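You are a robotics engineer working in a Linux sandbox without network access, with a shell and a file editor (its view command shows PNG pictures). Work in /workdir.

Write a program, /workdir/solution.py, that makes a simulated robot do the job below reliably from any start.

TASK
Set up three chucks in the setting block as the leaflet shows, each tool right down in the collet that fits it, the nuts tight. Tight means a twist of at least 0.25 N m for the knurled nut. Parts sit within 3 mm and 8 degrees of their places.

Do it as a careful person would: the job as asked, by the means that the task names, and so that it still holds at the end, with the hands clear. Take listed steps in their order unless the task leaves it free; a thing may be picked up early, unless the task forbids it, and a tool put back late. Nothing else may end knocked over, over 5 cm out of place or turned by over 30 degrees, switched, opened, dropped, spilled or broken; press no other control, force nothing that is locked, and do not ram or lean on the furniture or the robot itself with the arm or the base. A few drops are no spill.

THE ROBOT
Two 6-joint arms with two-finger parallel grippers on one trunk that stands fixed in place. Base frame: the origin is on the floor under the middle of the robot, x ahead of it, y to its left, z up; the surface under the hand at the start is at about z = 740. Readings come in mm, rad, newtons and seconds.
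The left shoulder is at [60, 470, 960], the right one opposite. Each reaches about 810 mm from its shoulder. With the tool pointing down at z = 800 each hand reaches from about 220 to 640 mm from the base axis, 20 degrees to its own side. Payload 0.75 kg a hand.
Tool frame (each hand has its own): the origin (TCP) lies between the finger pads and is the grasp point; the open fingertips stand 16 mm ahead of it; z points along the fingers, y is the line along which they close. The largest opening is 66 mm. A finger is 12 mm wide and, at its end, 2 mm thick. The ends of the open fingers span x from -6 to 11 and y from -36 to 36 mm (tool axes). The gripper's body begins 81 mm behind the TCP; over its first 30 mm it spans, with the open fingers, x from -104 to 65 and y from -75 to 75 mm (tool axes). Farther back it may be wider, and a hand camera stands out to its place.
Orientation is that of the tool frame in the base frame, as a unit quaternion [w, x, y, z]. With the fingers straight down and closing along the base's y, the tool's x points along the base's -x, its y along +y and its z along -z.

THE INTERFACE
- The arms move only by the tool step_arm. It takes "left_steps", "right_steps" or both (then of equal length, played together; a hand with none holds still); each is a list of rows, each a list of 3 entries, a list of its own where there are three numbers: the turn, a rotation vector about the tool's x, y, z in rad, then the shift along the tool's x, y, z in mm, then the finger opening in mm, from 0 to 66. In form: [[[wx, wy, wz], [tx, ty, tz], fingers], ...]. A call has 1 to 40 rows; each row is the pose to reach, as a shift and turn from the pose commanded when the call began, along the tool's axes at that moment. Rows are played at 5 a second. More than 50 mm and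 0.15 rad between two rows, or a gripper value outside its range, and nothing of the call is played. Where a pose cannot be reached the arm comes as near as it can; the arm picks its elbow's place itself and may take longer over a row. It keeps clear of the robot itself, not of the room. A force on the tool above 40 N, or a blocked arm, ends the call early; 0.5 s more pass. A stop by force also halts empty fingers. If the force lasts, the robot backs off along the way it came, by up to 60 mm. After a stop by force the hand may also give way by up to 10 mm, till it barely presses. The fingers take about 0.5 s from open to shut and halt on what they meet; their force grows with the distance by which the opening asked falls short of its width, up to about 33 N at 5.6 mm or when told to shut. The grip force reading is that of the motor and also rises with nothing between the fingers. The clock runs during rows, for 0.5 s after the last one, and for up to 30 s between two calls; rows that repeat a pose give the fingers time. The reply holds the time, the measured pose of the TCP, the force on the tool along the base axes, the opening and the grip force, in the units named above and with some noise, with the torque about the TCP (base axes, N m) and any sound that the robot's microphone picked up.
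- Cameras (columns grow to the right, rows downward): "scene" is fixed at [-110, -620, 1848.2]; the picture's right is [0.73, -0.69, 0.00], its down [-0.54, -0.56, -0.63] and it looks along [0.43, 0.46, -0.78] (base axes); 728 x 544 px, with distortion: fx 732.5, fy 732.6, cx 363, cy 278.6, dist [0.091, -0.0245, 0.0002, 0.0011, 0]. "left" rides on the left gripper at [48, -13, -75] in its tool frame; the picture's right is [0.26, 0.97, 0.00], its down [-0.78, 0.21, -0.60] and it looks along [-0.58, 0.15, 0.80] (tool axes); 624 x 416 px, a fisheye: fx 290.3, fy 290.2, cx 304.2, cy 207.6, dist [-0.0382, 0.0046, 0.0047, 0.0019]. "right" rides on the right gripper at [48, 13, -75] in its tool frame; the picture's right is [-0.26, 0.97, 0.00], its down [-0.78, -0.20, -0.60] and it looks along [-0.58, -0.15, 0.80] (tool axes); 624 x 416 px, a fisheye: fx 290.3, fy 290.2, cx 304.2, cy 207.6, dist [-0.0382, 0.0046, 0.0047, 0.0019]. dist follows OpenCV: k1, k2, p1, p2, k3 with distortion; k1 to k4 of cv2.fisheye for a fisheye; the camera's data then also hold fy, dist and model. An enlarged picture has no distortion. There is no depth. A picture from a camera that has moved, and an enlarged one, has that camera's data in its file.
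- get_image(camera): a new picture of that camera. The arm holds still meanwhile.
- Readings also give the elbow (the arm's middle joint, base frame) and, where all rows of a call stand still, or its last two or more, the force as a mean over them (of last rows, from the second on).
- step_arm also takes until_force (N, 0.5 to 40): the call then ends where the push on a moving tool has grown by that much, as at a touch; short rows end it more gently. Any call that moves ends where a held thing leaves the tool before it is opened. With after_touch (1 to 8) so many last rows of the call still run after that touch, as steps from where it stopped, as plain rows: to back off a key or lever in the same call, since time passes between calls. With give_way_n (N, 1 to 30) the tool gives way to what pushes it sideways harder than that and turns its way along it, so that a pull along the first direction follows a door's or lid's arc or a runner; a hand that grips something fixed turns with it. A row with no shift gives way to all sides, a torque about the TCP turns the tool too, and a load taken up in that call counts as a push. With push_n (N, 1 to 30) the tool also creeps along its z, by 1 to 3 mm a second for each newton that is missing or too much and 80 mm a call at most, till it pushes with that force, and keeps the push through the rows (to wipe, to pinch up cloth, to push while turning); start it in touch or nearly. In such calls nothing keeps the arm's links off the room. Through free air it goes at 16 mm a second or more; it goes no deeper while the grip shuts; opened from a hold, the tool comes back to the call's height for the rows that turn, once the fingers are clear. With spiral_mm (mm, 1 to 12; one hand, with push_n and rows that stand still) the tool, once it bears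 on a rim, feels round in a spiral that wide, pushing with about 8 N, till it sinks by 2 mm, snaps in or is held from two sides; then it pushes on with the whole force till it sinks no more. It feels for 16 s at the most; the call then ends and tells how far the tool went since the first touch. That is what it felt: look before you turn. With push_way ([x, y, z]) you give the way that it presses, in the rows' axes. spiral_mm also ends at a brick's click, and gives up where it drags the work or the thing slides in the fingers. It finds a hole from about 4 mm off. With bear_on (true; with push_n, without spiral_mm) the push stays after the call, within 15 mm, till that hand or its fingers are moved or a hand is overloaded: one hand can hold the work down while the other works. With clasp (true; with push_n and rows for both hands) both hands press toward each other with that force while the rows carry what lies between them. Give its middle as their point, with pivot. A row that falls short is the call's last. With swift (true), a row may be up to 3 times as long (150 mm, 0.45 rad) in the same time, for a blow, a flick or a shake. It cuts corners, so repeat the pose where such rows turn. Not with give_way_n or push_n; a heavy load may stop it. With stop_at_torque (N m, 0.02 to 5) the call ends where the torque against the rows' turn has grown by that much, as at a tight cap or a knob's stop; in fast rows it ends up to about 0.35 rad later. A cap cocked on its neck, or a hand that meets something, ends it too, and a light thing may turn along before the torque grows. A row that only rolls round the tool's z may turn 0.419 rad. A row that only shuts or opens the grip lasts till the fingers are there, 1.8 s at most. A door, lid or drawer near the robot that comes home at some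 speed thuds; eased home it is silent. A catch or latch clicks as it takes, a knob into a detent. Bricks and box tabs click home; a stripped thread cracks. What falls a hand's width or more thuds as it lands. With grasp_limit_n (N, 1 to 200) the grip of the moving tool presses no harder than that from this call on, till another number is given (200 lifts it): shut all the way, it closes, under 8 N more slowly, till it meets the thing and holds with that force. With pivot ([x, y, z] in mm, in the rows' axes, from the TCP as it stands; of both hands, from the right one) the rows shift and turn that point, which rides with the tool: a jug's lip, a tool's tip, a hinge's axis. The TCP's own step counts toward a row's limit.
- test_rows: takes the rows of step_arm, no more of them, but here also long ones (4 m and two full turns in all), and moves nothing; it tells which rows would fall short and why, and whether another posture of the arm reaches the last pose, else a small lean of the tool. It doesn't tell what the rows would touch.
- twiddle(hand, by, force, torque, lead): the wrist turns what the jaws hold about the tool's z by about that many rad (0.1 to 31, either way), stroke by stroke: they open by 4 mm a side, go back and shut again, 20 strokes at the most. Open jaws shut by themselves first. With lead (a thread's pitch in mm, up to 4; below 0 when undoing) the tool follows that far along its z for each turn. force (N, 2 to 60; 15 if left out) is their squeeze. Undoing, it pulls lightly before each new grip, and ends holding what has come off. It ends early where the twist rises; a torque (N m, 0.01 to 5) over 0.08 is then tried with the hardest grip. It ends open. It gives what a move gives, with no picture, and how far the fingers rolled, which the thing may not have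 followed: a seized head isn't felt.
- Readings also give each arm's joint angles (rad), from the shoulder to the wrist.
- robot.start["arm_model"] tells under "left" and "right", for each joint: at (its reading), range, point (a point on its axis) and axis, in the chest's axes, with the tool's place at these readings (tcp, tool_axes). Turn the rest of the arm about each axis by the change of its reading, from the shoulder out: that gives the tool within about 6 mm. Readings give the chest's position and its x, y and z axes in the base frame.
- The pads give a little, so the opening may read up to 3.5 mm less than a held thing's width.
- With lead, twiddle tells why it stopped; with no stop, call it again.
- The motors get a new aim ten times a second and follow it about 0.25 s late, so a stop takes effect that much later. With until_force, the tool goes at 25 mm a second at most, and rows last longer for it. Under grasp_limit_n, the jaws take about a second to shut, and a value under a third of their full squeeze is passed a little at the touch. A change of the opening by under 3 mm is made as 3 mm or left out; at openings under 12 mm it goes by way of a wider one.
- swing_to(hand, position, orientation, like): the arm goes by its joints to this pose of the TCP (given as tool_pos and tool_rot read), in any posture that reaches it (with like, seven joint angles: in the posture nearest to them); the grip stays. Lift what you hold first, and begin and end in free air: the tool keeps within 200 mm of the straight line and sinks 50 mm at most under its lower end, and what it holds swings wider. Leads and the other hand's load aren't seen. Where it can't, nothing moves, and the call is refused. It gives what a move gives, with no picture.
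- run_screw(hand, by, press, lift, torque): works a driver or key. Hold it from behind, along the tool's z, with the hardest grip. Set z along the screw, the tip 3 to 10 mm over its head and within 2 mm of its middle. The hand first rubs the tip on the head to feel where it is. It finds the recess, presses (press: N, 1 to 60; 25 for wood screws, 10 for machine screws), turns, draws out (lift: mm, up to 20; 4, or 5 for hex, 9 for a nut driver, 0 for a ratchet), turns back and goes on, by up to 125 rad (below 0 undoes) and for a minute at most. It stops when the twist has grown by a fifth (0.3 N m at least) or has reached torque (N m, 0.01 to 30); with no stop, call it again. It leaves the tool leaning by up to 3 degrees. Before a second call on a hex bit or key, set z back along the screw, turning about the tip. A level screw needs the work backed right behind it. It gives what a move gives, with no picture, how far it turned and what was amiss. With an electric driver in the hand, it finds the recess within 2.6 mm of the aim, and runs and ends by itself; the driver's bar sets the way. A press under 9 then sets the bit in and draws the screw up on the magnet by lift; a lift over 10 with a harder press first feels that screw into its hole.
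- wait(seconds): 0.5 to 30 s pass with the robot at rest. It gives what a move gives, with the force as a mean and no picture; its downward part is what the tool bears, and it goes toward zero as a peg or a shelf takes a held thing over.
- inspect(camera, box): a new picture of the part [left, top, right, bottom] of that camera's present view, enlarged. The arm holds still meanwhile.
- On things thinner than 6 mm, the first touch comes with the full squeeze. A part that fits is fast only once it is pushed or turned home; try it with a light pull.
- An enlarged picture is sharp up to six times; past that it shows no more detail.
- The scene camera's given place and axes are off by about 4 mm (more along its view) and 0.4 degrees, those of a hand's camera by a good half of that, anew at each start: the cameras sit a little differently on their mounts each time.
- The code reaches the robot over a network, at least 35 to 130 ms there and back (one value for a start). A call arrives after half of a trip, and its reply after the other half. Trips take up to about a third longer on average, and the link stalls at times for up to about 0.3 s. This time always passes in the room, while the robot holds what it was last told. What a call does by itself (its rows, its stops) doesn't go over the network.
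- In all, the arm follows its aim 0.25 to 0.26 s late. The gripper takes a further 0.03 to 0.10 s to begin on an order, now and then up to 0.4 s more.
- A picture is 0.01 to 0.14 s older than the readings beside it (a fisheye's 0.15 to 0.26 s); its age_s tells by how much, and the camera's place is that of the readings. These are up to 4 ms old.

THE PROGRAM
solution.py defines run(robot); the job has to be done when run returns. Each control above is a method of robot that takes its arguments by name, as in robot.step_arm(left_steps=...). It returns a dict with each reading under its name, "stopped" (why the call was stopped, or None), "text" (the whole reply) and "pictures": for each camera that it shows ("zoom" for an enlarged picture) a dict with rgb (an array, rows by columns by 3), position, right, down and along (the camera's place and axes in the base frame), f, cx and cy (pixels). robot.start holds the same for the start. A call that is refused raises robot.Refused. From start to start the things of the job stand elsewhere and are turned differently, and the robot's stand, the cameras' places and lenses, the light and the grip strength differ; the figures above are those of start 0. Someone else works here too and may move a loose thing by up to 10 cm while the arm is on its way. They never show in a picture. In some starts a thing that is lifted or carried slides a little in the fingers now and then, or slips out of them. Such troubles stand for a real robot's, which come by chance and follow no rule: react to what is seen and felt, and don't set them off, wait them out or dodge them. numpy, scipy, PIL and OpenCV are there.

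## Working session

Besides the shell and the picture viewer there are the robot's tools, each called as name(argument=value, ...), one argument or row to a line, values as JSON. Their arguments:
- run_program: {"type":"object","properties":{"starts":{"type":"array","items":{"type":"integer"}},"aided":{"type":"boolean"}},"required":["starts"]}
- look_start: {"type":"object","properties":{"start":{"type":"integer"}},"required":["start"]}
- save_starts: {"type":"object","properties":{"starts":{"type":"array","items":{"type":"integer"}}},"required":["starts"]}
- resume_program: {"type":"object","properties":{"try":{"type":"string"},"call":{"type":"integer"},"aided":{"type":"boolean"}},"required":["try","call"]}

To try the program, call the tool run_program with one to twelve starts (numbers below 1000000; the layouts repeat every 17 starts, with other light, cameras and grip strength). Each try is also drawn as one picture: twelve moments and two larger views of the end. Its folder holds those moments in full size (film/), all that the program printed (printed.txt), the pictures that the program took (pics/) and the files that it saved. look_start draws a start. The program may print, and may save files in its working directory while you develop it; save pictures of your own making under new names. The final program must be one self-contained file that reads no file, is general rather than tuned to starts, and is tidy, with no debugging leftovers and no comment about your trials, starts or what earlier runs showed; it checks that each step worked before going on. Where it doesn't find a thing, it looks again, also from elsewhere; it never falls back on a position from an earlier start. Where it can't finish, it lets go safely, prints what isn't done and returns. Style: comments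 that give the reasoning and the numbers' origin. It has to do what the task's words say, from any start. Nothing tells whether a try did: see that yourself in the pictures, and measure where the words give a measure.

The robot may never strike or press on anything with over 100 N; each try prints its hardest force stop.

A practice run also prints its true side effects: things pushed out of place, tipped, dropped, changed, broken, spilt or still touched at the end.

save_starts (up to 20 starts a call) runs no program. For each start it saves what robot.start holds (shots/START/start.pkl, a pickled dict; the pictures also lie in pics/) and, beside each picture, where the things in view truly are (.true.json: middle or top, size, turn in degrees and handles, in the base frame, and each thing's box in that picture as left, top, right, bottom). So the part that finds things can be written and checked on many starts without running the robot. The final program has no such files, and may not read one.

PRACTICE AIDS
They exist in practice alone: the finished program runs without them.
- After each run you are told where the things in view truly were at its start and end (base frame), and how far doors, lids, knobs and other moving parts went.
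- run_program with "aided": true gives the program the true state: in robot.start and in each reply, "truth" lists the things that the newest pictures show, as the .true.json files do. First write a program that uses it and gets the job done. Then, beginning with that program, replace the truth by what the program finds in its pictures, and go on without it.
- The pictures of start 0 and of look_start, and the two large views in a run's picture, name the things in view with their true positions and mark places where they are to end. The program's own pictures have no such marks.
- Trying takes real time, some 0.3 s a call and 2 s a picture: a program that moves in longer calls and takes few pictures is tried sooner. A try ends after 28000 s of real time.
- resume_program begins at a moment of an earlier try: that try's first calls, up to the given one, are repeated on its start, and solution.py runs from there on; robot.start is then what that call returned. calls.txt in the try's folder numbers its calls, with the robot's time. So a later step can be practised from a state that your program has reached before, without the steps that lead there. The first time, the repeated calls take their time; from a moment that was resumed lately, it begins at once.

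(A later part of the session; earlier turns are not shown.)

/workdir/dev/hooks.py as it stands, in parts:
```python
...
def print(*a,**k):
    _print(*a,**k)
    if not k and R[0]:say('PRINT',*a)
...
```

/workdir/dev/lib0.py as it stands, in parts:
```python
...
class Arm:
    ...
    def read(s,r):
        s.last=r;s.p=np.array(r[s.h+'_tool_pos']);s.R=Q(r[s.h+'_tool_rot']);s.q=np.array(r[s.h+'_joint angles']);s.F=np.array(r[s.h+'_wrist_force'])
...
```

```bash
cd /workdir && sed -n 55,357p src/h_job.py | grep -v "^\s*say(\|^\s*sketch(" | sed -n 1,230p
```

```text
        if not self.spares(shape) or self.disturbed():
            self.survey()
        if not self.spares(shape):
            self.survey()
        if not self.spares(shape):
            raise Hopeless("no %s is in sight" % shape.name)
        # One that is cramped waits till its neighbours are gone. One that is stuck in a chuck or has
        # fallen onto the block is in the way and comes first. Else from left to right, as the sockets go.
        return max(self.spares(shape), key=lambda t: (
            -self.times_cramped(t), self.on_block(t) or t.middle[2] > TABLE + 45, t.pose[1, 3]))

    def times_cramped(self, part):
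        return sum(length(place - part.middle) < 20 for place in self.cramped)

    def spares(self, shape):
        return [t for t in self.bench.things if t.shape is shape and not t.lost and t not in sum(self.stacks, [])]

    def disturbed(self):
        """Whether a loose thing has left its place, as far as the arms leave the bench in view."""
        if any(thing.lost for thing in self.bench.things):
            return True
        picture = self.scene.take().past(self.arms)
        grain = Grain(picture, 0.5)
        for thing in self.bench.things:
            if picture.shows(picture.project(thing.points)).all() and not self.on_block(thing):
                E = picture.edges_of([thing], self.bench.besides(thing))
                # A thing in its place scores 0.35 or more, the bare bench 0.15 at most.
                if len(E) > 15 and grain.score(E, grid(6, 1.5)).max() < 0.22:
                    return True
        return False

    def missing(self, shapes, count=1):
        """How many of count things of some like shapes are still to be found."""
        return count - sum(thing.shape in shapes for thing in self.bench.things)

    def survey(self):
        """Find anew all that stands or lies loose on the bench."""
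        self.park()
        survey, before = Survey(self.scene.mosaic(BENCH_CORNERS, 1.6).past(self.arms)), self.bench
        kept = [t for t in before.things if not t.lost
                and (self.on_block(t) or survey.still_shows(t, before.besides(t)))]
        bench = self.bench = Bench(kept)
        self.add_blocks(survey)
        # A block that is not found again is more likely hidden than gone.
        bench.things += [t for t in before.things if isinstance(t.shape, Slab) and self.missing([t.shape])]
        bench.clutter = Clutter(survey, self.block, bench.things)
        self.look_back([t for t in before.besides(*kept) if not t.lost])
        self.add_parts(survey, False, trust=not self.first_survey)
        if self.first_survey:
            self.hunt(survey, before.besides(*kept))
        self.add_parts(survey, True)
        self.search(survey.picture)
        self.name_collets([t for t in bench.things if t.shape in COLLETS and t not in kept])
        bench.clutter = Clutter(survey, self.block, bench.things)
        if not self.first_survey:
            self.first_survey, self.first_things = survey, [copy(t) for t in bench.things]

    def add_blocks(self, survey):
        """Add the wooden blocks, and the tools that stand in theirs, as far as they are missing."""
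        things, yaws = self.bench.things, np.arange(0, 180, 3) * DEG
        fits = [fit for shape in (TOOL_BLOCK, CHUCK_BLOCK) if self.missing([shape])
                for fit in survey.slabs(shape, yaws, things)]
        # Either block fits the other's edges by half, so each place goes to the one that fits it best.
        for block in [fit.thing for fit in sorted(fits, key=lambda f: -f.share)]:
            core = apply(block.pose, block.shape.points * [0.5, 0.8, 0] + 20 * UP)
            if self.missing([block.shape]) and all(t.distance(core).min() > 0 for t in things):
                things.append(block)
        for tool_block in [t for t in things if t.shape is TOOL_BLOCK]:
            things += survey.tools_in(tool_block, [tool for tool in TOOLS if self.missing([tool])])

    def look_back(self, doubted):
        """From afar a part may only be hard to make out; so look closely where it was, and into empty tool holes."""
        things = self.bench.things
        holes = [(TOOLS, t.pose @ hole) for t in things if t.shape is TOOL_BLOCK for hole in TOOL_HOLES]
        for shapes, pose in [([t.shape], t.pose) for t in doubted] + holes:
            shapes = [s for like, count in LIKE_PARTS for s in like if s in shapes and self.missing(like, count)]
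            part = shapes and has_room(Thing(shapes[0], pose), things) and self.close_look(shapes, [pose])
            if part:
                things.append(part)

    def add_parts(self, survey, lying, trust=False):
        """Add those missing parts that stand, or lie, on the bench. trust: a clear fit needs no close look."""
        things = self.bench.things
        # The leaflet's drawings of the parts must not be taken for parts.
        cells = list(survey.cells(max(self.bench.clutter.foot - 30, self.block.pose[0, 3] + 105)))
        # A part that has slipped may also stand on one of the blocks, unless it is as slim as a tool.
        tops = [apply(t.pose, (0, y, t.shape.height)) for t in things if isinstance(t.shape, Slab)
                for y in np.linspace(-0.8, 0.8, 6) * t.shape.half[1] if self.first_survey and not lying]
        for shapes, count in LIKE_PARTS:
            # A tool that seems to stand on the bench stands in its block, if that is not found yet.
            if not self.missing(shapes, count) or shapes[0] in TOOLS and not lying and self.missing([TOOL_BLOCK]):
                continue
            fits, refuted = survey.parts(shapes, things, cells + tops * (shapes[0] not in TOOLS), lying), []
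            for fit in fits:
                if not self.missing(shapes, count) or len(refuted) == 3:
                    break
                if not has_room(fit.thing, things) or any(length(fit.thing.middle - p) < 25 for p in refuted):
                    continue
                # From afar, other things can match up to two thirds of a part's edges.
                if trust and fit.share > 0.72:
                    part = fit.thing
                else:
                    poses = [f.poses[0] for f in fits if length(f.thing.middle - fit.thing.middle) < 25]
                    part = self.close_look(shapes, poses if lying else poses[:1])
                if part:
                    things.append(part)
                else:
                    refuted.append(fit.thing.middle)

    def hunt(self, survey, gone):
        """Look for missing parts wherever the bench has changed since the first survey. gone: as last seen."""
        things = self.bench.things
        gone = [t for t in gone if all(length(t.middle - found.middle) > 8 for found in things)]
        for shapes, count in LIKE_PARTS:
            for part in [t for t in gone if t.shape in shapes][:self.missing(shapes, count)]:
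                moved = [t for t in things if all(length(t.middle - f.middle) > 4 for f in self.first_things)]
                below = np.r_[part.middle[:2], TABLE + 25]
                spots = chain(survey.patches(self.first_survey, moved, part.middle), [below])
                part = next(filter(None, (self.pin_down(shapes, spot) for spot in spots)), None)
                if part is None:
                    break
                things.append(part)

    def pin_down(self, shapes, spot):
        """Find a fallen part near a spot in three of a hand's pictures; one would leave its depth and lean in doubt."""
        arm, half = self.nearest_arm(spot), 25 + shapes[0].height / 2
        pictures = [arm.eye.take(spot[None], half + 30) for _ in self.views(arm, spot, 3, (190, 220, 260, 320))]
        part = pictures and fallen_part(pictures, shapes, spot, half, self.bench.things)
        return self.settled(part, pictures) if part else None

    def close_look(self, shapes, poses):
        """Try the scene camera's guesses at a part on a hand's pictures; returns the part that they bear out."""
        typical, things = shapes[len(shapes) // 2], self.bench.things
        middles = np.array([Thing(typical, pose).middle for pose in poses])
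        arm, lean = self.nearest_arm(middles[0]), 0.006 if lean_of(poses[0]) < DEG else 0.05
        doubt, reaches = doubts(2, 2, 2, lean, lean, lean), (3, 2, 1.5, 1, 0.6, 0.5)
        for _ in self.views(arm, np.median(middles, 0), 2, (190, 220, 260, 320)):
            picture = arm.eye.take(middles, typical.height / 2 + 20)
            fit = max((best_fit(picture, s, seek(picture, s, poses, grid(12, 1), 0.8)[:15], doubt, reaches, things)
                       for s in shapes), key=lambda f: f.good)
            part = self.settled(fit.thing, [picture]) if fit.share > 0.6 and fit.good > 20 else None
            if part:
                return part
        return None

    def settled(self, part, pictures):
        """A part that a hand's pictures show, if it can be there; one that stands on the bench is set plumb."""
        if part.points[:, 2].min() < TABLE - 6 or not has_room(part, self.bench.things):
            return None
        if part.shape in COLLETS and part.upright:
            part.bore = bore_of(max(pictures, key=lambda p: unit(p.eye - part.middle)[2]), part)
        if lean_of(part.pose) < 6 * DEG and part.pose[2, 3] < TABLE + 5:
            part.pose = standing(*part.middle[:2], TABLE, yaw_of(part.pose))
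        return part

    def nearest_arm(self, point):
        return min(self.arms, key=lambda arm: length(point - SHOULDER[arm.side]))

    def views(self, arm, point, count, distances):
        """Bring a hand's camera to unlike views of a point, one by one, above whatever may be on the bench."""
        lofty = Bench([ANYTHING] + self.bench.things, self.bench.clutter)
        self.park(but=arm)
        arm.leave()
        for q in view_joints(arm, lofty, point, count, distances, self.bench):
            if lofty.route(arm, q, WIDE_OPEN) is not None:
                lofty.travel(arm, q, WIDE_OPEN)
                yield q

    def search(self, overview):
        """While parts are missing, look for them with the hands, first where the scene camera saw least."""
        field, bench = np.c_[grid(100, 20, np.eye(2)), np.zeros(100)], self.bench
        # Every other search looks from between the places of the last one.
        odd = self.searches % 2
        self.searches += 1
        points = [np.array([x - 40 * odd, y, TABLE]) for y in range(-390 - 85 * odd, 390, 170) for x in (310, 460, 610)]
        points.sort(key=lambda p: np.mean(overview.shows(overview.project(p + field))
                                          & overview.unhidden(p + field, bench.things)))
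        for lying in (False, True):
            for point in points:
                if not any(self.missing(*like) for like in LIKE_PARTS):
                    return
                arm = self.nearest_arm(point)
                for _ in self.views(arm, point, 1, (270, 340)):
                    survey = Survey(arm.eye.take(point + field, 30))
                    before = list(bench.things)  # dev
                    self.add_blocks(survey)
                    self.add_parts(survey, lying)

    def name_collets(self, collets):
        """Tell newly found collets apart by their bores; one that can't be looked into is what is left over."""
        shapes = [s for s in COLLETS if s not in [t.shape for t in self.bench.besides(*collets)]]
        for collet in [t for t in collets if t.upright and not t.bore]:
            self.park()
            picture = self.scene.take(collet.middle[None])
            fit = Fit([picture], [collet], doubts(2, 2, 1), (1.5, 1, 0.6), self.bench.besides(collet))
            collet.bore = bore_of(picture, fit.thing)
        names = min(permutations(shapes, len(collets)),
                    key=lambda order: sum(((t.bore or s.bore) - s.bore) ** 2 for t, s in zip(collets, order)))
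        for collet, shape in zip(collets, names):
            collet.shape = shape

    def locate(self, arm, part, slack):
        """Find a resting part within slack of its place; returns the hand's picture, or None."""
        others = self.bench.besides(part)
        picture = arm.eye.take(part.points, slack + 3)
        plumb = lean_of(part.pose) < 2 * DEG
        poses = [motion(np.r_[z * UP, a * UP], part.middle) @ part.pose
                 for z in (-2.5, 0, 2.5) for a in ([0] if plumb else np.arange(-4, 5) * 0.03)]
        doubt = doubts(2, 2, 2, 0.006, 0.006) if plumb else doubts(2, 2, 2, 0.03, 0.03, 0.03)
        poses = [part.pose] + seek(picture, part.shape, poses, grid(slack, 0.7), 0.7, others)[:4]
        fit = best_fit(picture, part.shape, poses, doubt, (2.5, 1.5, 1, 0.7, 0.5, 0.4), others)
        if fit.share < 0.5:
            return None
        part.pose = fit.poses[0]
        if part.shape is BODY:
            self.read_yaw(picture, part)
        return picture

    def read_yaw(self, picture, body):
        """Turn a body's pose so that its flats lie as the pictures so far show them."""
        others, yaws = self.bench.besides(body), np.arange(0, 180, 3) * DEG
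        scores = yaw_scores(picture, body, others, yaws)
        # A shank that is hidden or in the dark scores less than this.
        if scores.max() < 0.1:
            return
        # In any one view the flats' corners, 67 degrees apart, can pass for each other; so views add up.
        scores = scores + body.flats
        best = wrapped(yaws[scores.argmax()], np.pi)
        rival = scores[np.abs(wrapped(yaws - best, np.pi)) > 15 * DEG].max()
        body.flats, body.yaw_known = np.roll(scores, -scores.argmax()), scores.max() > 1.12 * rival
```

```bash
cd /workdir && python3 - <<'E'
from PIL import Image, ImageDraw
ns=[486,497,501,504,508,511,514,518,521,523,524,530,533,537,539,542,546,548,550,552,554,556,558,560]
W=Image.new('RGB',(6*260,4*220))
for i,n in enumerate(ns):
    im=Image.open('runs/054_start409/pics/%03d_zoom.png'%n).convert('RGB');im.thumbnail((260,220))
    ImageDraw.Draw(im).text((2,2),str(n),fill=(255,255,0));W.paste(im,(i%6*260,i//6*220))
W.save('/tmp/m409.png')
E
```

```text
Traceback (most recent call last):
  File "<stdin>", line 5, in <module>
FileNotFoundError: [Errno 2] No such file or directory: 'runs/054_start409/pics/501_zoom.png'
```

```bash
cd /workdir && ls runs/054_start409/pics | grep png | sort -n | awk -F_ '$1>=480 && $1<=640' | tr '\n' ' '; echo; ls runs/054_start409/pics | grep png | sort -n | wc -l; grep -c "insp\|get_im" runs/054_start409/calls.txt; sed -n 68,114p src/i_work.py
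```

```text
480_zoom.png 481_scene.png 484_zoom.png 486_zoom.png 488_zoom.png 490_zoom.png 493_zoom.png 495_zoom.png 497_zoom.png 506_zoom.png 517_zoom.png 523_zoom.png 534_zoom.png 538_zoom.png 542_zoom.png 546_zoom.png 549_zoom.png 552_zoom.png 557_zoom.png 560_zoom.png 562_zoom.png 563_zoom.png 564_zoom.png 565_zoom.png 566_zoom.png 567_zoom.png 569_zoom.png 572_zoom.png 576_zoom.png 579_zoom.png 582_zoom.png 586_zoom.png 588_zoom.png 591_zoom.png 593_zoom.png 595_zoom.png 597_zoom.png 600_zoom.png 602_zoom.png 606_zoom.png 608_zoom.png 610_zoom.png 612_zoom.png 615_zoom.png 617_zoom.png 620_zoom.png 622_zoom.png 625_zoom.png 627_zoom.png 630_zoom.png 632_zoom.png 634_zoom.png 636_zoom.png 640_zoom.png 
552
549
            if by_flats <= known and length(difference(pose, planned)[3:]) < 0.2:
                return arm, pose @ grasp
        raise Trouble("the %s looks different from each side" % part.shape.name)

    def check_bore(self, picture, collet):
        bore = bore_of(picture, collet)
        say("bore", bore, collet.shape.bore, unit(picture.eye - collet.middle)[2])
        others = [t for shape in COLLETS for t in self.spares(shape) if t is not collet]
        for other in others:
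            if abs(bore - other.shape.bore) < 0.5:
                collet.shape, other.shape = other.shape, collet.shape
                raise Trouble("this is the " + collet.shape.name)

    def grab(self, part, hold, goal=None, rise=0.0):
        """Shut a hand on a part, with a grasp that suits its goal; returns the arm."""
        arm, tool = self.hover(part, hold, goal, rise)
        # It counts as a miss until the part is up.
        self.misses.append(tool)
        if length((tool - arm.pose)[:2, 3]) > 4:
            arm.glide(arm.line(shifted(tool, hold.rise * UP)), speed=60)
        arm.glide(arm.line(tool), speed=60)
        before = part.middle
        self.locate(arm, part, 3)
        tool = shifted(tool, part.middle - before)
        if length((tool - arm.pose)[:3, 3]) > 2.5:
            arm.reach(tool, 2.5)
        arm.grip(0)
        say("gap", arm.gap, arm.squeeze)
        # The pads give by up to 3.5 mm. A makeshift hold may be on a shank's flats, or askew.
        if not (arm.gap > hold.width / 2 if goal is None else -4.5 < arm.gap - hold.width < 2):
            part.lost = True
            raise Trouble("the fingers did not close on the " + part.shape.name)
        part.in_hand, part.home, arm.held, arm.hold = inverse(arm.pose) @ part.pose, part.pose, part, hold
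        return arm

    def pick(self, part, goal, rise):
        """Take a part and lift it, and see that it has come along; returns the arm."""
        hold = (HOLDS if part.upright else LYING_HOLDS if lean_of(part.pose) < 150 * DEG else HEAD_HOLDS)[part.shape]
        arm = self.grab(part, hold, goal, rise)
        self.look_in_hand(arm, fresh=True)
        part.home = part.pose
        arm.rise(rise - 20 if self.on_block(part) else hold.rise)
        if self.look_in_hand(arm) is None or hold.slide(part) > 10:
            raise Trouble("the %s has slid in the fingers" % part.shape.name)
        self.misses.pop()
        return arm
```

```bash
cd /workdir && python3 - <<'E'
from PIL import Image, ImageDraw
import glob,os
ns=[534,538,542,546,549,552,557,560,562,563,569,572,576,579,582,586,588,591,593,595,597,600,602,606]
calls=[l.split() for l in open('runs/054_start409/calls.txt')]
pc=[c for c in calls if c[3] in('inspect','get_image')]
fs=sorted([f for f in glob.glob('runs/054_start409/pics/*.png') if not os.path.basename(f).startswith('000')],key=lambda f:int(os.path.basename(f).split('_')[0]))
m={int(os.path.basename(f).split('_')[0]):c for f,c in zip(fs,pc)}
W=Image.new('RGB',(6*260,4*220))
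for i,n in enumerate(ns):
    im=Image.open('runs/054_start409/pics/%03d_zoom.png'%n).convert('RGB');im.thumbnail((260,220))
    ImageDraw.Draw(im).text((2,2),"%d c%s t%s"%(n,m[n][0],m[n][1]),fill=(255,255,0));W.paste(im,(i%6*260,i//6*220))
W.save('/tmp/m409.png')
E
```

```text
(no output)
```

View /tmp/m409.png

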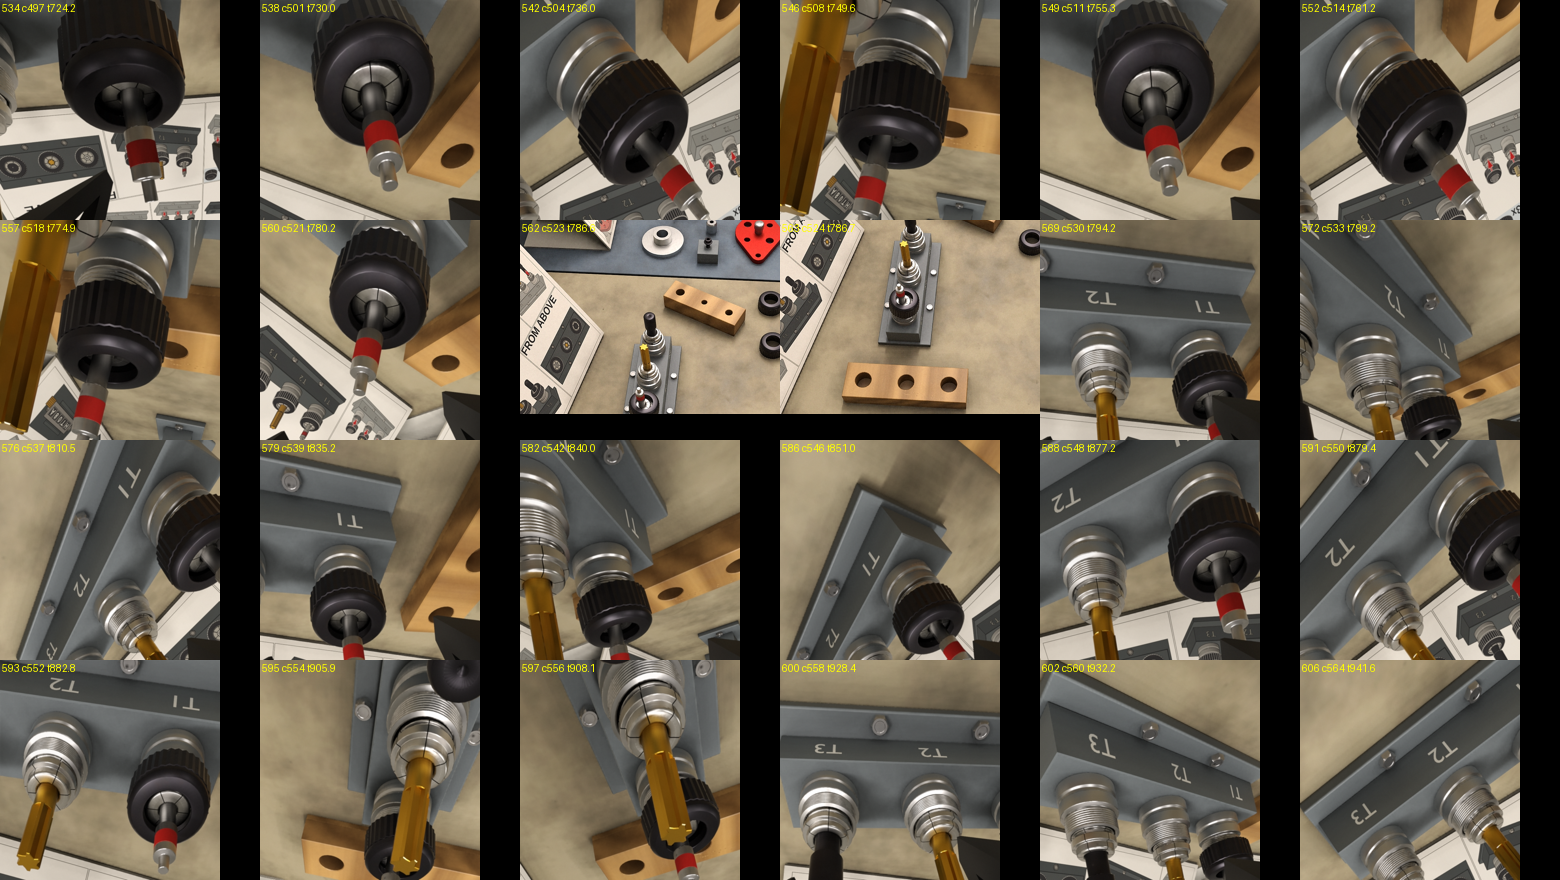

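```bash
cd /workdir && sed -n 163,300p src/i_work.py; grep -n "def upright" -B1 -A3 src/*.py | cut -d- -f2-; grep -n "def has_room" -A8 src/*.py | cut -d- -f3-; cat dev/x36.py | head -30
```

```text
        taker, found = min(self.arms, key=lambda a: there[a].min()), []
        for spot in self.free_spots(max(45, part.shape.height / 2 + 10), (arm, taker)):
            poses = frame(spin(2, Hold.HEADINGS), spot)
            if part.shape not in TOOLS:
                tools = poses[0] @ hold.grasps
                here = {a: bench.awkwardness(a.side, tools, hold.opening, hold.rise) for a in self.arms}
                cost = bench.awkwardness(arm.side, arm.holding_at(poses), hold.opening, hold.rise) + [
                    min((np.roll(here[a], -k, 1) + there[a]).min() for a in self.arms) for k in range(len(poses))]
                found.append((cost.min(), poses[cost.argmin()]))
            if lean_of(part.home) > 30 * DEG:
                # If this grasp can't stand it up, lay it down, the pads upright, turned as suits the next one.
                poses = poses @ part.shape.lying
                tools = poses[:, None] @ lying.grasps[:, 0]
                onward = np.min([bench.awkwardness(a.side, tools, lying.opening, lying.rise)
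                                 + self.goal_costs(a, part, lying, goal, rise).T for a in self.arms], (0, 2))
                roll = np.arctan2(part.in_hand[1, 0], part.in_hand[1, 1])
                poses = np.concatenate([poses @ frame(spin(2, roll + a)) for a in (0, np.pi)])
                cost = (bench.awkwardness(arm.side, arm.holding_at(poses), hold.opening, hold.rise)
                        + 15 + np.tile(np.minimum(onward, 15), 2))
                found.append((cost.min(), poses[cost.argmin()]))
        cost, pose = min(found, key=lambda f: f[0], default=(np.inf, None))
        if not np.isfinite(cost):
            raise Trouble("no free spot to regrip the " + part.shape.name)
        say("relay", cost, pose[:3, 3], yaw_of(pose) / DEG, lean_of(pose) / DEG)
        self.set_down(arm, pose, ON_BENCH)

    def set_down(self, arm, pose, seat):
        part = arm.held
        self.insert(arm, pose, seat, [])
        part.pose = shifted(pose, (part.pose - pose)[:3, 3] * [1, 1, 0])

    def clear_height(self, goal, seat, onto):
        """How far above its aim a part's foot is clear of all that it goes into or over."""
        tops = [t.pose[2, 3] + t.shape.height - goal[2, 3] for t in onto]
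        return max([seat.depth] + tops)

    def insert(self, arm, pose, seat, onto):
        """Put the held part at a pose and let go. onto: the things there, to aim by."""
        part, goal = arm.held, shifted(pose, seat.short * UP)
        clear, aim, blocked = self.clear_height(goal, seat, onto), goal, 0

        def look(*also):
            picture = self.look_in_hand(arm, *also)
            # The hand's way was planned for the turn that the part seemed to have.
            if length(difference(arm.held_pose, goal)[3:]) > 40 * DEG:
                raise Trouble("the %s sits otherwise in the fingers than it seemed to" % part.shape.name)
            return picture

        miss = difference(arm.held_pose, goal)
        if length(miss[:2]) > 8 or length(miss[3:]) > 0.2:
            self.bench.travel(arm, backward(arm.side, arm.holding_at(shifted(goal, (clear + 30) * UP))))
            look()
        # A nut stops for a look above the tool, and again above the thread.
        heights = ([clear + 9] if clear > seat.depth + 10 else []) + [seat.depth + 9] * 8
        for tries, height in enumerate(heights):
            if tries or onto or arm.held_pose[2, 3] - goal[2, 3] > height:
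                arm.glide(arm.line(arm.holding_at(shifted(aim, height * UP))), speed=30 if height < clear else 50)
            if onto:
                if tries == 3:
                    # It has bounced off the rim three times, so a body's flats may have been misread.
                    part.yaw_known, part.flats = False, 0.0
                picture = look(apply(goal, round_edges(24, seat.depth, 4)[:, 0]))
                if picture is None:
                    raise Trouble("the %s is not seen in the fingers" % part.shape.name)
                aim = self.align(picture, onto, goal[:3, 3]) @ goal
                # The flats have under 2 degrees of play, so after a miss they are tried to either side.
                aim = aim @ frame(spin(2, (part.shape is BODY) * self.TRIAL_TURNS[tries] * DEG))
            if height > seat.depth + 10:
                continue
            left = self.lower(arm, aim, seat)
            if left < seat.safe:
                self.let_go(arm)
                return
            blocked += left > seat.depth + 12
            if blocked == 2:
                break
            if onto and 2 < abs(seat.depth - left) < 12:
                # It stands on the rim, which tells what the picture could not: how far off it is.
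                sight = arm.held_pose[:3, 3] - arm.eye.aimed().eye
                part.in_hand = inverse(arm.pose) @ shifted(arm.held_pose, sight * (seat.depth - left) / sight[2])
        raise Trouble("the %s does not go in" % part.shape.name)

    def lower(self, arm, goal, seat):
        """Lower the held part in short steps, pushing harder where it is held up; returns how far it stays above."""
        push, lowest, stalls = 0.0, np.inf, 0
        while True:
            left = arm.held_pose[2, 3] - goal[2, 3]
            say("  lower", difference(arm.held_pose, goal) * [1, 1, 1, 57, 57, 57], push, arm.reply[arm.side + "_wrist_force"])
            if left < lowest - 1:
                push, lowest, stalls = min(max(push - 2, 0), 2), left, 0
            else:
                # Above the rim it is most likely the joints' friction; 0.5 N aims about 1 mm deeper.
                push, stalls = push + (1.5 if left < seat.depth + 3 else 0.5), stalls + 1
            if left < 0.7 or push > seat.push or stalls > 7:
                return left
            step = arm.holding_at(shifted(goal, (left - 3) * UP))
            arm.follow([backward(arm.side, step)], free=False, push=push)
            if length((arm.pose - step)[:2, 3]) > 15:
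                raise Trouble("the %s arm does not follow" % arm.side)
            if seat.depth + 3 < arm.held_pose[2, 3] - goal[2, 3] < left - 1.5:
                arm.learn_lag()

    def let_go(self, arm):
        """Ease off first: a hand that opens under load lurches down."""
        part = arm.held
        arm.relax()
        part.pose, part.in_hand, arm.held = arm.held_pose, None, None
        arm.grip(arm.hold.opening)
        arm.rise(HOLDS[part.shape].rise)

    def put_in(self, part, pose, seat, onto):
        """Fetch a part and put it at a pose on the block; returns the arm, which waits above it."""
        goal = shifted(pose, seat.short * UP)
        rise = self.clear_height(goal, seat, onto) + 30
        for regrips in range(4):
            upright = part.upright
            arm = self.pick(part, goal, rise)
            cost, turned = self.best_turn(arm, goal, rise)
            say("turn cost", cost)
            # A tool can't be stood on the bench; any other part that lay is stood up first.
            if cost < (15 if part.shape in TOOLS else 0 if not upright else 10 if regrips else 4):
                self.insert(arm, shifted(turned, -seat.short * UP), seat, onto)
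                return arm
            self.relay(arm, goal, rise)
        raise Trouble("no grasp brings the %s to the block" % part.shape.name)

    def withdraw(self):
        """After trouble: put back what is held, and take the hands up out of the work."""
        for arm in self.arms:
            for attempt in range(5):
                try:
                    if arm.held and attempt > 1:
                        self.put_aside(arm)
                    self.back_out(arm)
                    break
                except Trouble as trouble:
                    print(trouble)

262-    @property
src/b_shapes.py:263:    def upright(self):
264-        return lean_of(self.pose) < 30 * DEG
265-
266-    def distance(self, P):
src/e_survey.py:238:def has_room(thing, others):
    P = apply(thing.pose, np.vstack([thing.shape.points, thing.shape.points * [0.5, 0.5, 1]]))
    return all(other.distance(P).min() > -4 and length(other.middle - thing.middle) > 12 for other in others)


class Leaflets:
    """The sheets that lean behind the work, their feet at x = foot."""

    LEAN = 63 * DEG
def main(job):
    job.prepare(); job.survey()
    part=[t for t in job.spares(BODY) if not t.upright][0]
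    say('ranges',[j['range'] for j in R[0].start['arm_model']['left']['joints']] if isinstance(R[0].start['arm_model']['left'],dict) and 'joints' in R[0].start['arm_model']['left'] else R[0].start['arm_model']['left'], job.arms[1].error[:6]*57)
    goal=job.seat(1,0)
    for k in range(5):
        try:
            arm=job.pick(part,goal,60)
            say('joints',arm.joints, arm.squeeze)
            arm.order(R[0].wait,seconds=8); say('waited',arm.gap)
            job.look_in_hand(arm)
            q=arm.joints
            arm.glide(np.linspace(q,q-[0,0.2,0,0,0,0],10)); job.look_in_hand(arm)
            arm.glide(np.linspace(arm.joints,q,10)); job.look_in_hand(arm)
            job.set_down(arm,part.home,ON_BENCH)
            say('CYCLE ok',k,tr('body'))
        except Trouble as t:
            print('cycle',k,t); job.withdraw(); break
    job.park()
```

```bash
cd /workdir && grep -n "^def seek" -A22 src/d_sight.py | cut -d- -f2-; grep -n "^def best_fit" -A10 src/d_sight.py | cut -d- -f2-; grep -n "^class Fit" -A62 src/d_sight.py | cut -d- -f2-; grep -n "^NUT\b" -A8 src/b_shapes.py;  grep -n "^BODY\b" -A8 src/b_shapes.py; sed -n 1,22p src/i_work.py >/dev/null; grep -n "def align" -A16 src/h_job.py | cut -d- -f2-; cat dev/hooks.py | head -50
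```

```text
249:def seek(picture, shape, poses, shifts, blur, others=()):
    """Each of the poses after the shift that lays the shape best onto the picture; the best first."""
    grain, found = Grain(picture, blur * picture.scale(Thing(shape, poses[0]).middle)), []
    yaws = shape.yaws if length(picture.eye - poses[0][:3, 3]) < shape.NEAR else [0.0]
    for pose in (np.array(poses)[:, None] @ frame(spin(2, yaws))).reshape(-1, 4, 4):
        scores = grain.evidence(Thing(shape, pose), shifts, others)
        found.append((scores.max(), shifted(pose, shifts[scores.argmax()])))
    return [pose for _, pose in sorted(found, key=lambda f: -f[0])]


def best_fit(picture, shape, poses, doubt, reaches, others=(), pivot=None):
    """Fit from each of several first guesses and keep the one that the picture bears out best."""
    return max((Fit([picture], [Thing(shape, pose)], doubt, reaches, others, pivot) for pose in poses),
               key=lambda fit: fit.merit)


class Camera:
    """Takes pictures, whole or enlarged round given points. arm is None for the scene camera."""

    def __init__(self, robot, arm=None):
        self.robot, self.arm = robot, arm
        self.name = arm.side if arm else "scene"
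        data = robot.start["pictures"][self.name]
259:def best_fit(picture, shape, poses, doubt, reaches, others=(), pivot=None):
    """Fit from each of several first guesses and keep the one that the picture bears out best."""
    return max((Fit([picture], [Thing(shape, pose)], doubt, reaches, others, pivot) for pose in poses),
               key=lambda fit: fit.merit)


class Camera:
    """Takes pictures, whole or enlarged round given points. arm is None for the scene camera."""

    def __init__(self, robot, arm=None):
        self.robot, self.arm = robot, arm
119:class Fit:
    """The rigid motion that lays the edges of some things onto pictures.

    doubt: a 6 x n matrix whose columns are the shifts and turns (about the point
    pivot) that are thought possible, one standard deviation each.
    reaches: how far edges are sought in each round, in mm.
    """

    EDGE = 0.025      # the least rise over two pixels that counts as an edge; grain stays below it

    def __init__(self, pictures, things, doubt, reaches, others=(), pivot=None, start=None):
        self.things, self.doubt, first = things, doubt, things[0]
        self.pivot = first.middle if pivot is None else pivot
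        if first.shape.yaw_doubt:
            axis = first.pose[:3, 2] * first.shape.yaw_doubt
            self.doubt = np.c_[doubt, np.r_[np.cross(axis, self.pivot - first.middle), axis]]
        self.u = np.zeros(self.doubt.shape[1]) if start is None else np.array(start, float)
        self.seen = self.good = 0
        self.information = np.zeros((6, 6))
        for reach in reaches:
            if not self.improve(pictures, others, reach):
                break

    @property
    def move(self):
        return motion(self.doubt @ self.u, self.pivot)

    @property
    def share(self):
        """The share of the edges in view that were found where they belong."""
        return self.good / max(self.seen, 12)

    @property
    def merit(self):
        return self.good * self.share

    @property
    def poses(self):
        return [self.move @ thing.pose for thing in self.things]

    @property
    def thing(self):
        return Thing(self.things[0].shape, self.poses[0])

    def improve(self, pictures, others, reach):
        moved = [Thing(thing.shape, pose) for thing, pose in zip(self.things, self.poses)]
        pivot = apply(self.move, self.pivot)
        rows = []
        self.edges = []  # dev
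        for picture in pictures:
            E = picture.edges_of(moved, others)
            self.edges.append(E)  # dev
            if len(E):
                scale = picture.scale(E[:, 2].mean(0))
                pixels = max(reach * scale, 2.0)
                normal, offset, rise = picture.match(E, pixels)
                per_mm = (picture.slopes(E[:, 2]) * normal[:, None]).sum(-1)
                # An edge is good to about half a pixel, or to the 0.15 mm of the shapes.
                rows.append(np.c_[per_mm, np.cross(E[:, 2] - pivot, per_mm), offset, rise,
                                  np.tile([pixels, np.hypot(0.5, 0.15 * scale)], (len(E), 1))])
        if not rows:
            self.seen = self.good = 0
            return False
233:NUT = Lathe("knurled nut", 1.4, 90 * DEG,
234-            [(19.3, 0), (25, 0), (25, 18), (24, 18), (23.5, 21), (21, 23.5), (14.5, 24), (14.2, 20), (19.3, 18)],
235-            [(24.6, 0.3), (14.4, 23.7)], [(24.8, 1, 24.8, 17)], [(19.4, 19.2, 4.6)])
236-BLOCK = SettingBlock()
237-TOOL_BLOCK = Slab("tool block", 48, 160, 34)
238-CHUCK_BLOCK = Slab("chuck block", 60, 200, 30, [(-70, 13.5), (0, 13.5), (70, 13.5)])
239-
240-
241-class Thing:
222:BODY = Body()
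223-COLLETS = [Collet("small collet", 5), Collet("medium collet", 6.5), Collet("large collet", 8)]
224-TOOLS = [
225-    Lathe("edge finder", 0.5, 88.5 * DEG,
226-          [(0, 0), (4.2, 0), (5, 0.8), (5, 57), (6.5, 58), (6.5, 78), (3, 78), (3, 88), (0, 88)],
227-          [(4.9, 0.6), (6.5, 62.2), (6.5, 72.2), (6.4, 77.8), (2.9, 87.8)],
228-          [(5, 2, 5, 56), (6.5, 59, 6.5, 77), (3, 79, 3, 87)]),
229-    Reamer(),
230-    Lathe("test bar", 1.5, 88 * DEG,
351:    def align(self, picture, things, about):
        """The small motion that brings the block and what is on it to where a picture shows them."""
        fit = Fit([picture], things, doubts(2, 2, 0.5, 0.002, 0.002, 0.004), (2, 1, 0.5, 0.4),
                  self.bench.besides(*things), about)
        say("align", fit.doubt @ fit.u * [1, 1, 1, 57, 57, 57], fit.good, fit.seen)
        return fit.move if fit.share > 0.3 else np.eye(4)

    def look_on_block(self, arm, part, seat):
        """The fit of a part that should be at a seat, measured against what is under it."""
        under = [t for t in self.bench.besides(part) if self.on_block(t) and not t.lost]
        part.pose = seat
        picture = arm.eye.take(part.points, 14)
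        picture.pose = inverse(self.align(picture, under, seat[:3, 3])) @ picture.pose
        others = self.bench.besides(part)
        poses = [seat] + seek(picture, part.shape, [seat], np.arange(-6, 35, 0.4)[:, None] * UP, 0.4, others)[:2]
        fit = best_fit(picture, part.shape, poses, doubts(0.5, 0.5, 2, 0.02, 0.02), (1.5, 1, 0.5, 0.4), others)
        say("SEATED", part.shape.name, difference(fit.poses[0], seat) * [1, 1, 1, 57, 57, 57], fit.good, fit.seen)
# ---- dev hooks
import pickle, time, io, base64, zlib, traceback
np.set_printoptions(precision=2,suppress=True,linewidth=200)
_OUT=[None];_T0=time.time()
class Counted:
    def __init__(s,r,n=0):s._r=r;s.n=n;s.start=r.start;s.Refused=r.Refused;s.clock=0;s.truth=r.start.get('truth')
    def __getattr__(s,k):
        f=getattr(s._r,k)
        def g(**kw):
            s.n+=1;x=f(**kw);s.clock=x.get('clock',s.clock);s.truth=x.get('truth',s.truth);return x
        return g
R=[None]
def say(*a):
    if _OUT[0] is None:_OUT[0]=open('out.txt','w')
    print('[%d %.0f]'%(R[0].n,R[0].clock) if R[0] else '',*a,file=_OUT[0],flush=True)
def _consts():
    d={s.name:s for s in [BODY,NUT,BLOCK,TOOL_BLOCK,CHUCK_BLOCK]+COLLETS+TOOLS};return d
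class _P(pickle.Pickler):
    def persistent_id(s,o):
        if isinstance(o,Counted):return 'robot'
        if isinstance(o,(Lathe,Slab)) and _consts().get(o.name) is o:return o.name
        if isinstance(o,np.ndarray) and o.size>100000:return 'big'
        if isinstance(o,type) and globals().get(o.__name__) is o and o.__module__==Arm.__module__:return 'cls:'+o.__name__
        return None
    def reducer_override(s,o):
        if type(o).__module__==Arm.__module__ and not isinstance(o,type) and hasattr(o,'__dict__') and not callable(o):
            return object.__new__,(type(o),),o.__dict__
        return NotImplemented
class _U(pickle.Unpickler):
    def persistent_load(s,k):
        return R[0] if k=='robot' else None if k=='big' else globals()[k[4:]] if k.startswith('cls:') else _consts()[k]
def checkpoint(job,name):
    b=io.BytesIO();_P(b).dump((R[0].n if R[0] else 0,job));open('cp_%s.pkl'%name,'wb').write(b.getvalue());say('checkpoint',name)
def restore(data):
    n,job=_U(io.BytesIO(data)).load()
    if R[0]:R[0].n=n
    return job
def sketch(pic,fits,name,s=1):
    im=cv2.resize((255*(pic.rgb/255.)**.8).astype(np.uint8),None,fx=s,fy=s,interpolation=cv2.INTER_CUBIC)
    for f in fits:
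        if not f.seen:continue
        E=apply(f.move@inverse(f.last_move),f.edges[0])
        for u,g in zip(pic.project(E),f.found):
            if np.abs(u).max()<3000:cv2.polylines(im,[(((u[1:4]+.5)*s-.5)*16).astype(np.int32)],False,(0,255,0) if g else (255,0,0),1,cv2.LINE_AA,4)
    cv2.imwrite('s%03d_%s.jpg'%(R[0].n if R[0] else 0,name),im[...,::-1])
_imp=Fit.improve
def _improve(s,*a):
    s.last_move=s.move;return _imp(s,*a)
Fit.improve=_improve
LOG=[];PICS=[]
```

```bash
cd /workdir && sed -n 50,110p dev/hooks.py; cat dev/build.py; python3 - <<'E'
import json
print(open('runs/054_start409/pics/546_zoom.json').read()[:700])
E
sed -n 1,22p dev/tnu4.py; cat dev/util.py | head -40
```

```text
LOG=[];PICS=[]
_play=Arm.play
def _play2(s,aims,opening=None,**o):
    r0=s.read.copy()
    try:return _play(s,aims,opening,**o)
    finally:_log(s,r0,aims)
def _log(s,r0,aims):
    x=s.reply['stopped']
    if x or s.reply.get('sound'):say('!!',x,s.reply.get('sound'))
    LOG.append(dict(n=R[0].n,t=R[0].clock,side=s.side,aim=s.aim.copy(),read=s.read.copy(),r0=r0,dir=s.direction.copy(),F=np.array(s.reply[s.side+'_wrist_force']),T=np.array(s.reply[s.side+'_ft_torque']),sq=s.squeeze,gap=s.gap,w=s.held.shape.weight if s.held else 0,stop=x,err=s.error.copy(),rows=len(aims),lag=s.expected_lag(s.read,s.direction),tag=TAG[0]))
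TAG=['']
Arm.play=_play2
_dev=Camera.develop
def _dev2(s,data):
    p=_dev(s,data)
    if R[0]:
        J=JOB[0];th=[(t.shape.name,t.pose if t.in_hand is None else [a for a in J.arms if a.held is t][0].pose@t.in_hand,t.in_hand is not None) for t in J.bench.things] if J and hasattr(J,'bench') else []
        PICS.append(dict(n=R[0].n,cam=s.name,pose=p.pose.copy(),tool=s.arm.pose if s.arm else None,gap=s.arm.gap if s.arm else 0,things=th,key=(round(data['cx'],1),round(data['cy'],1),int(data['rgb'][::16,::16].sum())),tag=TAG[0]))
    return p
Camera.develop=_dev2
JOB=[None]
_print=print
def print(*a,**k):
    _print(*a,**k)
    if not k and R[0]:say('PRINT',*a)
_init=Job.__init__
def _init2(s,r):_init(s,r);JOB[0]=s
Job.__init__=_init2
_run=run
def tr(*names):
    T=R[0].truth
    if not T:return
    T=T['things'] if isinstance(T,dict) else T
    return [(t['name'][:9],t['centre'],t['yaw'],t.get('tilt')) for t in T if any(n in t['name'] for n in names)]
def run(robot):
    R[0]=robot=Counted(robot)
    try:
        if 'main' in globals():
            JOB[0]=job=restore(CP) if CP else Job(robot);main(job)
        else:_run(robot)
    except Exception:say(traceback.format_exc())
    finally:pickle.dump(dict(log=LOG,pics=PICS),open('log.pkl','wb'));say('real',time.time()-_T0)
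import sys,glob,base64,zlib
def build(extra=None,cp=None,out='/workdir/solution.py',dev=True):
    s=''.join(open(f).read() for f in sorted(glob.glob('/workdir/src/*.py')))
    if dev:s+='\n\n'+open('/workdir/dev/hooks.py').read()
    else:s=''.join(l for l in s.splitlines(True) if not (l.strip().startswith(('say(','sketch(','checkpoint(')) or l.rstrip().endswith('# dev')))
    if cp:s+='\nCP=zlib.decompress(base64.b64decode(%r))\n'%base64.b64encode(zlib.compress(open(cp,'rb').read()))
    elif dev:s+='\nCP=None\n'
    for e in extra or ():s+='\n\n'+open(e).read()
    open(out,'w').write(s.rstrip()+'\n');compile(s,'solution.py','exec')
if __name__=='__main__':
    a=sys.argv[1:]
    if a and a[0]=='final':build(dev=False)
    else:build([x for x in a if x.endswith('.py')],([x for x in a if x.endswith('.pkl')]+[None])[0])
{"position": [542.5, -201.3, 904.5], "right": [-0.9414, 0.1794, -0.2854], "down": [-0.296, -0.0352, 0.9546], "along": [0.1612, 0.9832, 0.0863], "f": 1015.5, "cx": 266.2, "cy": 933.8, "age_s": 0.165}
from tcr import *
import S;S.say=lambda *a:None
st=pickle.load(open('/workdir/shots/0/start.pkl','rb'))
print([(j['range']) for j in st['arm_model']['right']['joints']] if 'joints' in st['arm_model']['right'] else st['arm_model']['right'])
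C=cases(BODY,80,7)
C=[c for c in C if c[0].middle[:2].round().tolist() in ([664.,96.],[615.,-5.],[654.,-44.],[658.,-7.])]
for p,b in C:
    found=[]
    for z,w in WAISTS[p.shape]:
      for skew in range(-45,46,15):
        h=Hold(z,max(LYING_HOLDS[p.shape].ahead,19.5-w/2),w,40,(0,180),skew*DEG,9+abs(skew)/3)
        T=(p.pose@h.grasps).reshape(-1,4,4)
        for s in('left','right'):
            q=backward(s,T);r=joint_room(q);ok=r>-.15
            if ok.any():
                c=b.hand_clearance(shifted(T[ok],4*UP),h.opening)
                found+=[(round(float(rr),2),round(float(cc),1),s,z,skew,qq.round(2).tolist(),round(float(joint_room(backward(s,shifted(t,40*UP)))),2),round(np.arccos(-t[2,2])/DEG)) for rr,cc,qq,t in zip(r[ok],c,q[ok],T[ok]) if cc>3]
    print(p.middle.round());[print('  ',f) for f in sorted(found,reverse=True)[:4]]
import json,pickle,numpy as np,cv2
from scipy.spatial.transform import Rotation as Rot
from scipy.optimize import least_squares
def camR(c): 
    R=np.array([c['right'],c['down'],c['along']],float).T
    u,_,v=np.linalg.svd(R); return u@v
def proj(c,P,R=None,t=None):
    R=camR(c) if R is None else R; t=np.array(c['position']) if t is None else t
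    q=(np.asarray(P,float)-t)@R
    return projq(c,q)
def projq(c,q):
    m=c.get('model'); fy=c.get('fy',c['f'])
    if m=='fisheye':
        r=np.hypot(q[...,0],q[...,1])+1e-12; th=np.arctan2(r,q[...,2]); k=c['dist']
        td=th*(1+k[0]*th**2+k[1]*th**4+k[2]*th**6+k[3]*th**8)
        x=q[...,0]/r*td;y=q[...,1]/r*td
    else:
        x=q[...,0]/q[...,2];y=q[...,1]/q[...,2]
        if m=='radial':
            k1,k2,p1,p2,k3=c['dist'];r2=x*x+y*y;g=1+k1*r2+k2*r2*r2+k3*r2**3
            x,y=x*g+2*p1*x*y+p2*(r2+2*x*x),y*g+p1*(r2+2*y*y)+2*p2*x*y
    return np.stack([c['f']*x+c['cx'],fy*y+c['cy']],-1)
def corners(t):
    s=np.array(t['size'])/2;a=np.radians(t['yaw'])
    R=Rot.from_euler('z',a).as_matrix()
    return np.array([[i,j,k] for i in(-1,1) for j in(-1,1) for k in(-1,1)])*s@R.T+t['centre']
def pose_from_boxes(c,things):
    H,W=(416,624) if c.get('model')=='fisheye' else (544,728)
    T=[t for t in things if 'box' in t and t['tilt']==0 and t['box'][0]>1 and t['box'][1]>1 and t['box'][2]<W-2 and t['box'][3]<H-2]
    R0=camR(c);t0=np.array(c['position'])
    def res(x):
        R=Rot.from_rotvec(x[:3]).as_matrix()@R0;o=[]
        for t in T:
            p=proj(c,corners(t),R,t0+x[3:]);o+=list(np.r_[p.min(0),p.max(0)]-t['box'])
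        return np.array(o)
    s=least_squares(res,np.zeros(6),loss='soft_l1',x_scale=[.01]*3+[3]*3)
    return s.x,res(s.x),T
def load(path):
    c=json.load(open(path.replace('.png','.json'))); c['rgb']=cv2.imread(path)[...,::-1].copy(); return c
def ray(c,uv):
```

```bash
cd /workdir && grep -n "^def fallen_part" -A48 src/e_survey.py | cut -d- -f2-; sed -n 300,330p src/i_work.py; grep -n "LIKE_PARTS =" -A2 src/*.py; grep -n "def evidence" -A16 src/d_sight.py | cut -d- -f2-; grep -n "^def doubts" -A6 src/*.py | cut -d- -f2-; grep -n "^def grid" -A6 src/*.py | cut -d- -f2-; grep -n "^def motion" -A6 src/*.py | cut -d- -f2-; cat dev/S.py dev/P.py | head -50; grep -n "checkpoint(" src/*.py
```

```text
206:def fallen_part(pictures, shapes, spot, half, others):
    """The part, of one of some like shapes, that the pictures show within half of a spot, or None."""
    typical = shapes[len(shapes) // 2]
    guesses = [Thing(typical, pose) for pose in fallen_poses(pictures, typical, spot, half, others)[:120]]
    for _ in range(3):
        part, good, seen = joint_fit(pictures, guesses, others)
        # Its rings and glints make for half-right fits a few mm off.
        guesses = [Thing(shape, shifted(part.pose, by)) for shape in shapes for by in grid(4.5, 3, np.eye(3))]
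    say("pin", part.shape.name, part.middle, round(lean_of(part.pose) / DEG), good, seen)
    # Where there is no part, other things' edges make up to 45 % of a fit.
    return part if good > 0.5 * seen + 5 else None


def bore_of(picture, collet):
    """The radius of a collet's bore; its edge shows 0.6 mm farther out, on the chamfer."""
    radii = np.arange(4.5, 9.6, 0.25)
    grain = Grain(picture, 0.25 * picture.scale(collet.middle))
    scores = [grain.score(apply(collet.pose, round_edges(r, 39, 30)), grid(0.75, 0.5)).max() for r in radii]
    return radii[np.argmax(np.convolve(scores, np.ones(3), "same"))] - 0.6


def yaw_scores(picture, body, others, yaws):
    """How well a body's shank agrees with a picture, turned by each of the yaws."""
    grain, scores = Grain(picture, 0.3 * picture.scale(body.middle)), []
    for yaw in yaws:
        turned = Thing(BODY, body.pose @ standing(0, 0, 0, yaw))
        E = picture.edges_of([turned], others)
        E = E[apply(inverse(turned.pose), E[:, 2])[:, 2] < BODY.SHANK_LENGTH - 1]
        scores.append(grain.score(E, grid(0.75, 0.5)).max() * len(E) / (len(E) + 10) if len(E) else 0.0)
    return np.array(scores)


def has_room(thing, others):
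    P = apply(thing.pose, np.vstack([thing.shape.points, thing.shape.points * [0.5, 0.5, 1]]))
    return all(other.distance(P).min() > -4 and length(other.middle - thing.middle) > 12 for other in others)


class Leaflets:
    """The sheets that lean behind the work, their feet at x = foot."""

    LEAN = 63 * DEG

    def __init__(self, foot):
        self.foot = foot

    def distance(self, P):
        return (self.foot - P[..., 0]) * np.sin(self.LEAN) + (P[..., 2] - TABLE) * np.cos(self.LEAN)



    def back_out(self, arm):
        part = arm.held
        if not part and arm.opening == 0 and arm.gap > 2.5:
            arm.grip(arm.gap + 10)
        if not (part and length((arm.held_pose - part.home)[:2, 3]) < 8):
            arm.leave()
        if part:
            raised = lean_of(part.home) < 30 * DEG and part.shape in TOOLS
            self.set_down(arm, part.home, IN_TOOL_BLOCK if raised else ON_BENCH)


src/h_job.py:5:LIKE_PARTS = [([NUT], 3), ([BODY], 3), (COLLETS, 3)] + [([tool], 1) for tool in TOOLS]
src/h_job.py-6-
src/h_job.py-7-
225:    def evidence(self, thing, shifts, others=()):
        """A score for each shift of a thing that can be compared between its poses."""
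        E, width = self.picture.edges_of([thing], others), 4 * self.blur + 2
        if not len(E):
            return np.zeros(len(shifts))
        # Edges count by their length, and once where they fall together, lest a shape seen end on win.
        pixels = self.picture.project(E)
        spans, nodes = length(pixels[:, -1] - pixels[:, 0]), pixels[:, ::2].reshape(-1, 2)
        near = np.exp(-cdist(pixels[:, 2], nodes, "sqeuclidean") / width ** 2)
        weights = spans / np.maximum(near @ np.repeat(spans / 3, 3) / (1.8 * width), 1)
        return self.score(E, shifts, weights) * len(E) / np.sqrt(weights.sum() + 1e-9)


def across(sight):
    """Two axes at right angles to a line of sight."""
    return np.linalg.svd(sight[None])[2][1:]

src/d_sight.py:199:def doubts(x=0, y=0, z=0, roll=0, pitch=0, yaw=0, axes=np.eye(3)):
200-    """Standard deviations along and about some axes, as a Fit takes them."""
201-    sizes = np.array([x, y, z, roll, pitch, yaw], float)
202-    return (np.kron(np.eye(2), axes) * sizes)[:, sizes > 0]
203-
204-
205-class Grain:
src/d_sight.py:243:def grid(half, step, axes=np.eye(3)[:2]):
244-    """Shifts that fill a square, or a cube if three axes are given."""
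245-    marks = np.arange(-half + step / 2, half, step)
246-    return np.stack(np.meshgrid(*[marks] * len(axes)), -1).reshape(-1, len(axes)) @ np.array(axes)
247-
248-
249-def seek(picture, shape, poses, shifts, blur, others=()):
src/a_base.py:94:def motion(x, about):
95-    """The rigid motion that turns by x[3:6] about a point and shifts by x[:3]."""
96-    R = turn(x[3:6])
97-    return frame(R, about + x[:3] - R @ about)
98-
99-
100-def standing(x, y, z=TABLE, yaw=0.0):
import sys,glob,json,pickle,time
sys.path.insert(0,'/workdir/dev')
exec(compile(''.join(open(f).read() for f in sorted(glob.glob('/workdir/src/*.py')))+open('/workdir/dev/hooks.py').read(),'src','exec'))
from mont import mont
def loadpic(path,pose=None):
    c=json.load(open(path.replace('.png','.json')));c['rgb']=cv2.imread(path)[...,::-1].copy()
    return Picture(c,stated_camera(c) if pose is None else pose)
def draw(pic,E,good=None,s=1,im=None,gamma=.8):
    if im is None:im=cv2.resize((255*(pic.rgb/255.)**gamma).astype(np.uint8),None,fx=s,fy=s,interpolation=cv2.INTER_CUBIC)
    for i,u in enumerate(pic.project(E)):
        if np.abs(u).max()<3000:cv2.polylines(im,[(((u[1:4]+.5)*s-.5)*16).astype(np.int32)],False,(0,255,0) if good is None or good[i] else (255,0,0),1,cv2.LINE_AA,4)
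    return im
def drawfit(pic,f,s=1,im=None):return draw(pic,apply(f.move@inverse(f.last_move),f.edges[0]),f.found,s,im)
def crop(im,u,w,h):
    u=np.int32(u);return cv2.getRectSubPix(im,(w,h),(float(u[0]),float(u[1])))
def loadcp(f):return restore(open(f,'rb').read())
def truths(s):
    T={}
    for f in glob.glob('/workdir/shots/%d/pics/*.true.json'%(s%17)):
        for t in json.load(open(f))['things']:T[(t['name'],tuple(t['centre']))]=t
    return list(T.values())
SHAPES={s.name:s for s in [BODY,NUT,BLOCK,TOOL_BLOCK,CHUCK_BLOCK]+COLLETS+TOOLS}
from S import *
def pics(d,cond=lambda r:True):
    """logged pictures of a run as (record, Picture)"""
    P=[r for r in pickle.load(open(d+'/log.pkl','rb'))['pics']];F={}
    for f in glob.glob(d+'/pics/*.json'):
        if 'true' in f:continue
        c=json.load(open(f));F.setdefault((round(c['cx'],1),round(c['cy'],1)),[]).append(f)
    for r in P:
        if not cond(r):continue
        for f in F.get(r['key'][:2],[]):
            rgb=cv2.imread(f.replace('.json','.png'))[...,::-1].copy()
            if int(rgb[::16,::16].sum())==r['key'][2]:
                c=json.load(open(f));c['rgb']=rgb;hand=r['cam']!='scene'
                th=[Thing(SHAPES[n],T) for n,T,h in r['things'] if n in SHAPES];r['held']=([t for t,x in zip(th,r['things']) if x[2]]+[None])[0];r['T']=th;r['file']=f
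                yield r,Picture(c,r['pose'],[Thing(Gripper(r['gap']),r['tool'])] if hand else [],1.1 if hand and c.get('model')!='fisheye' else .7);break
```

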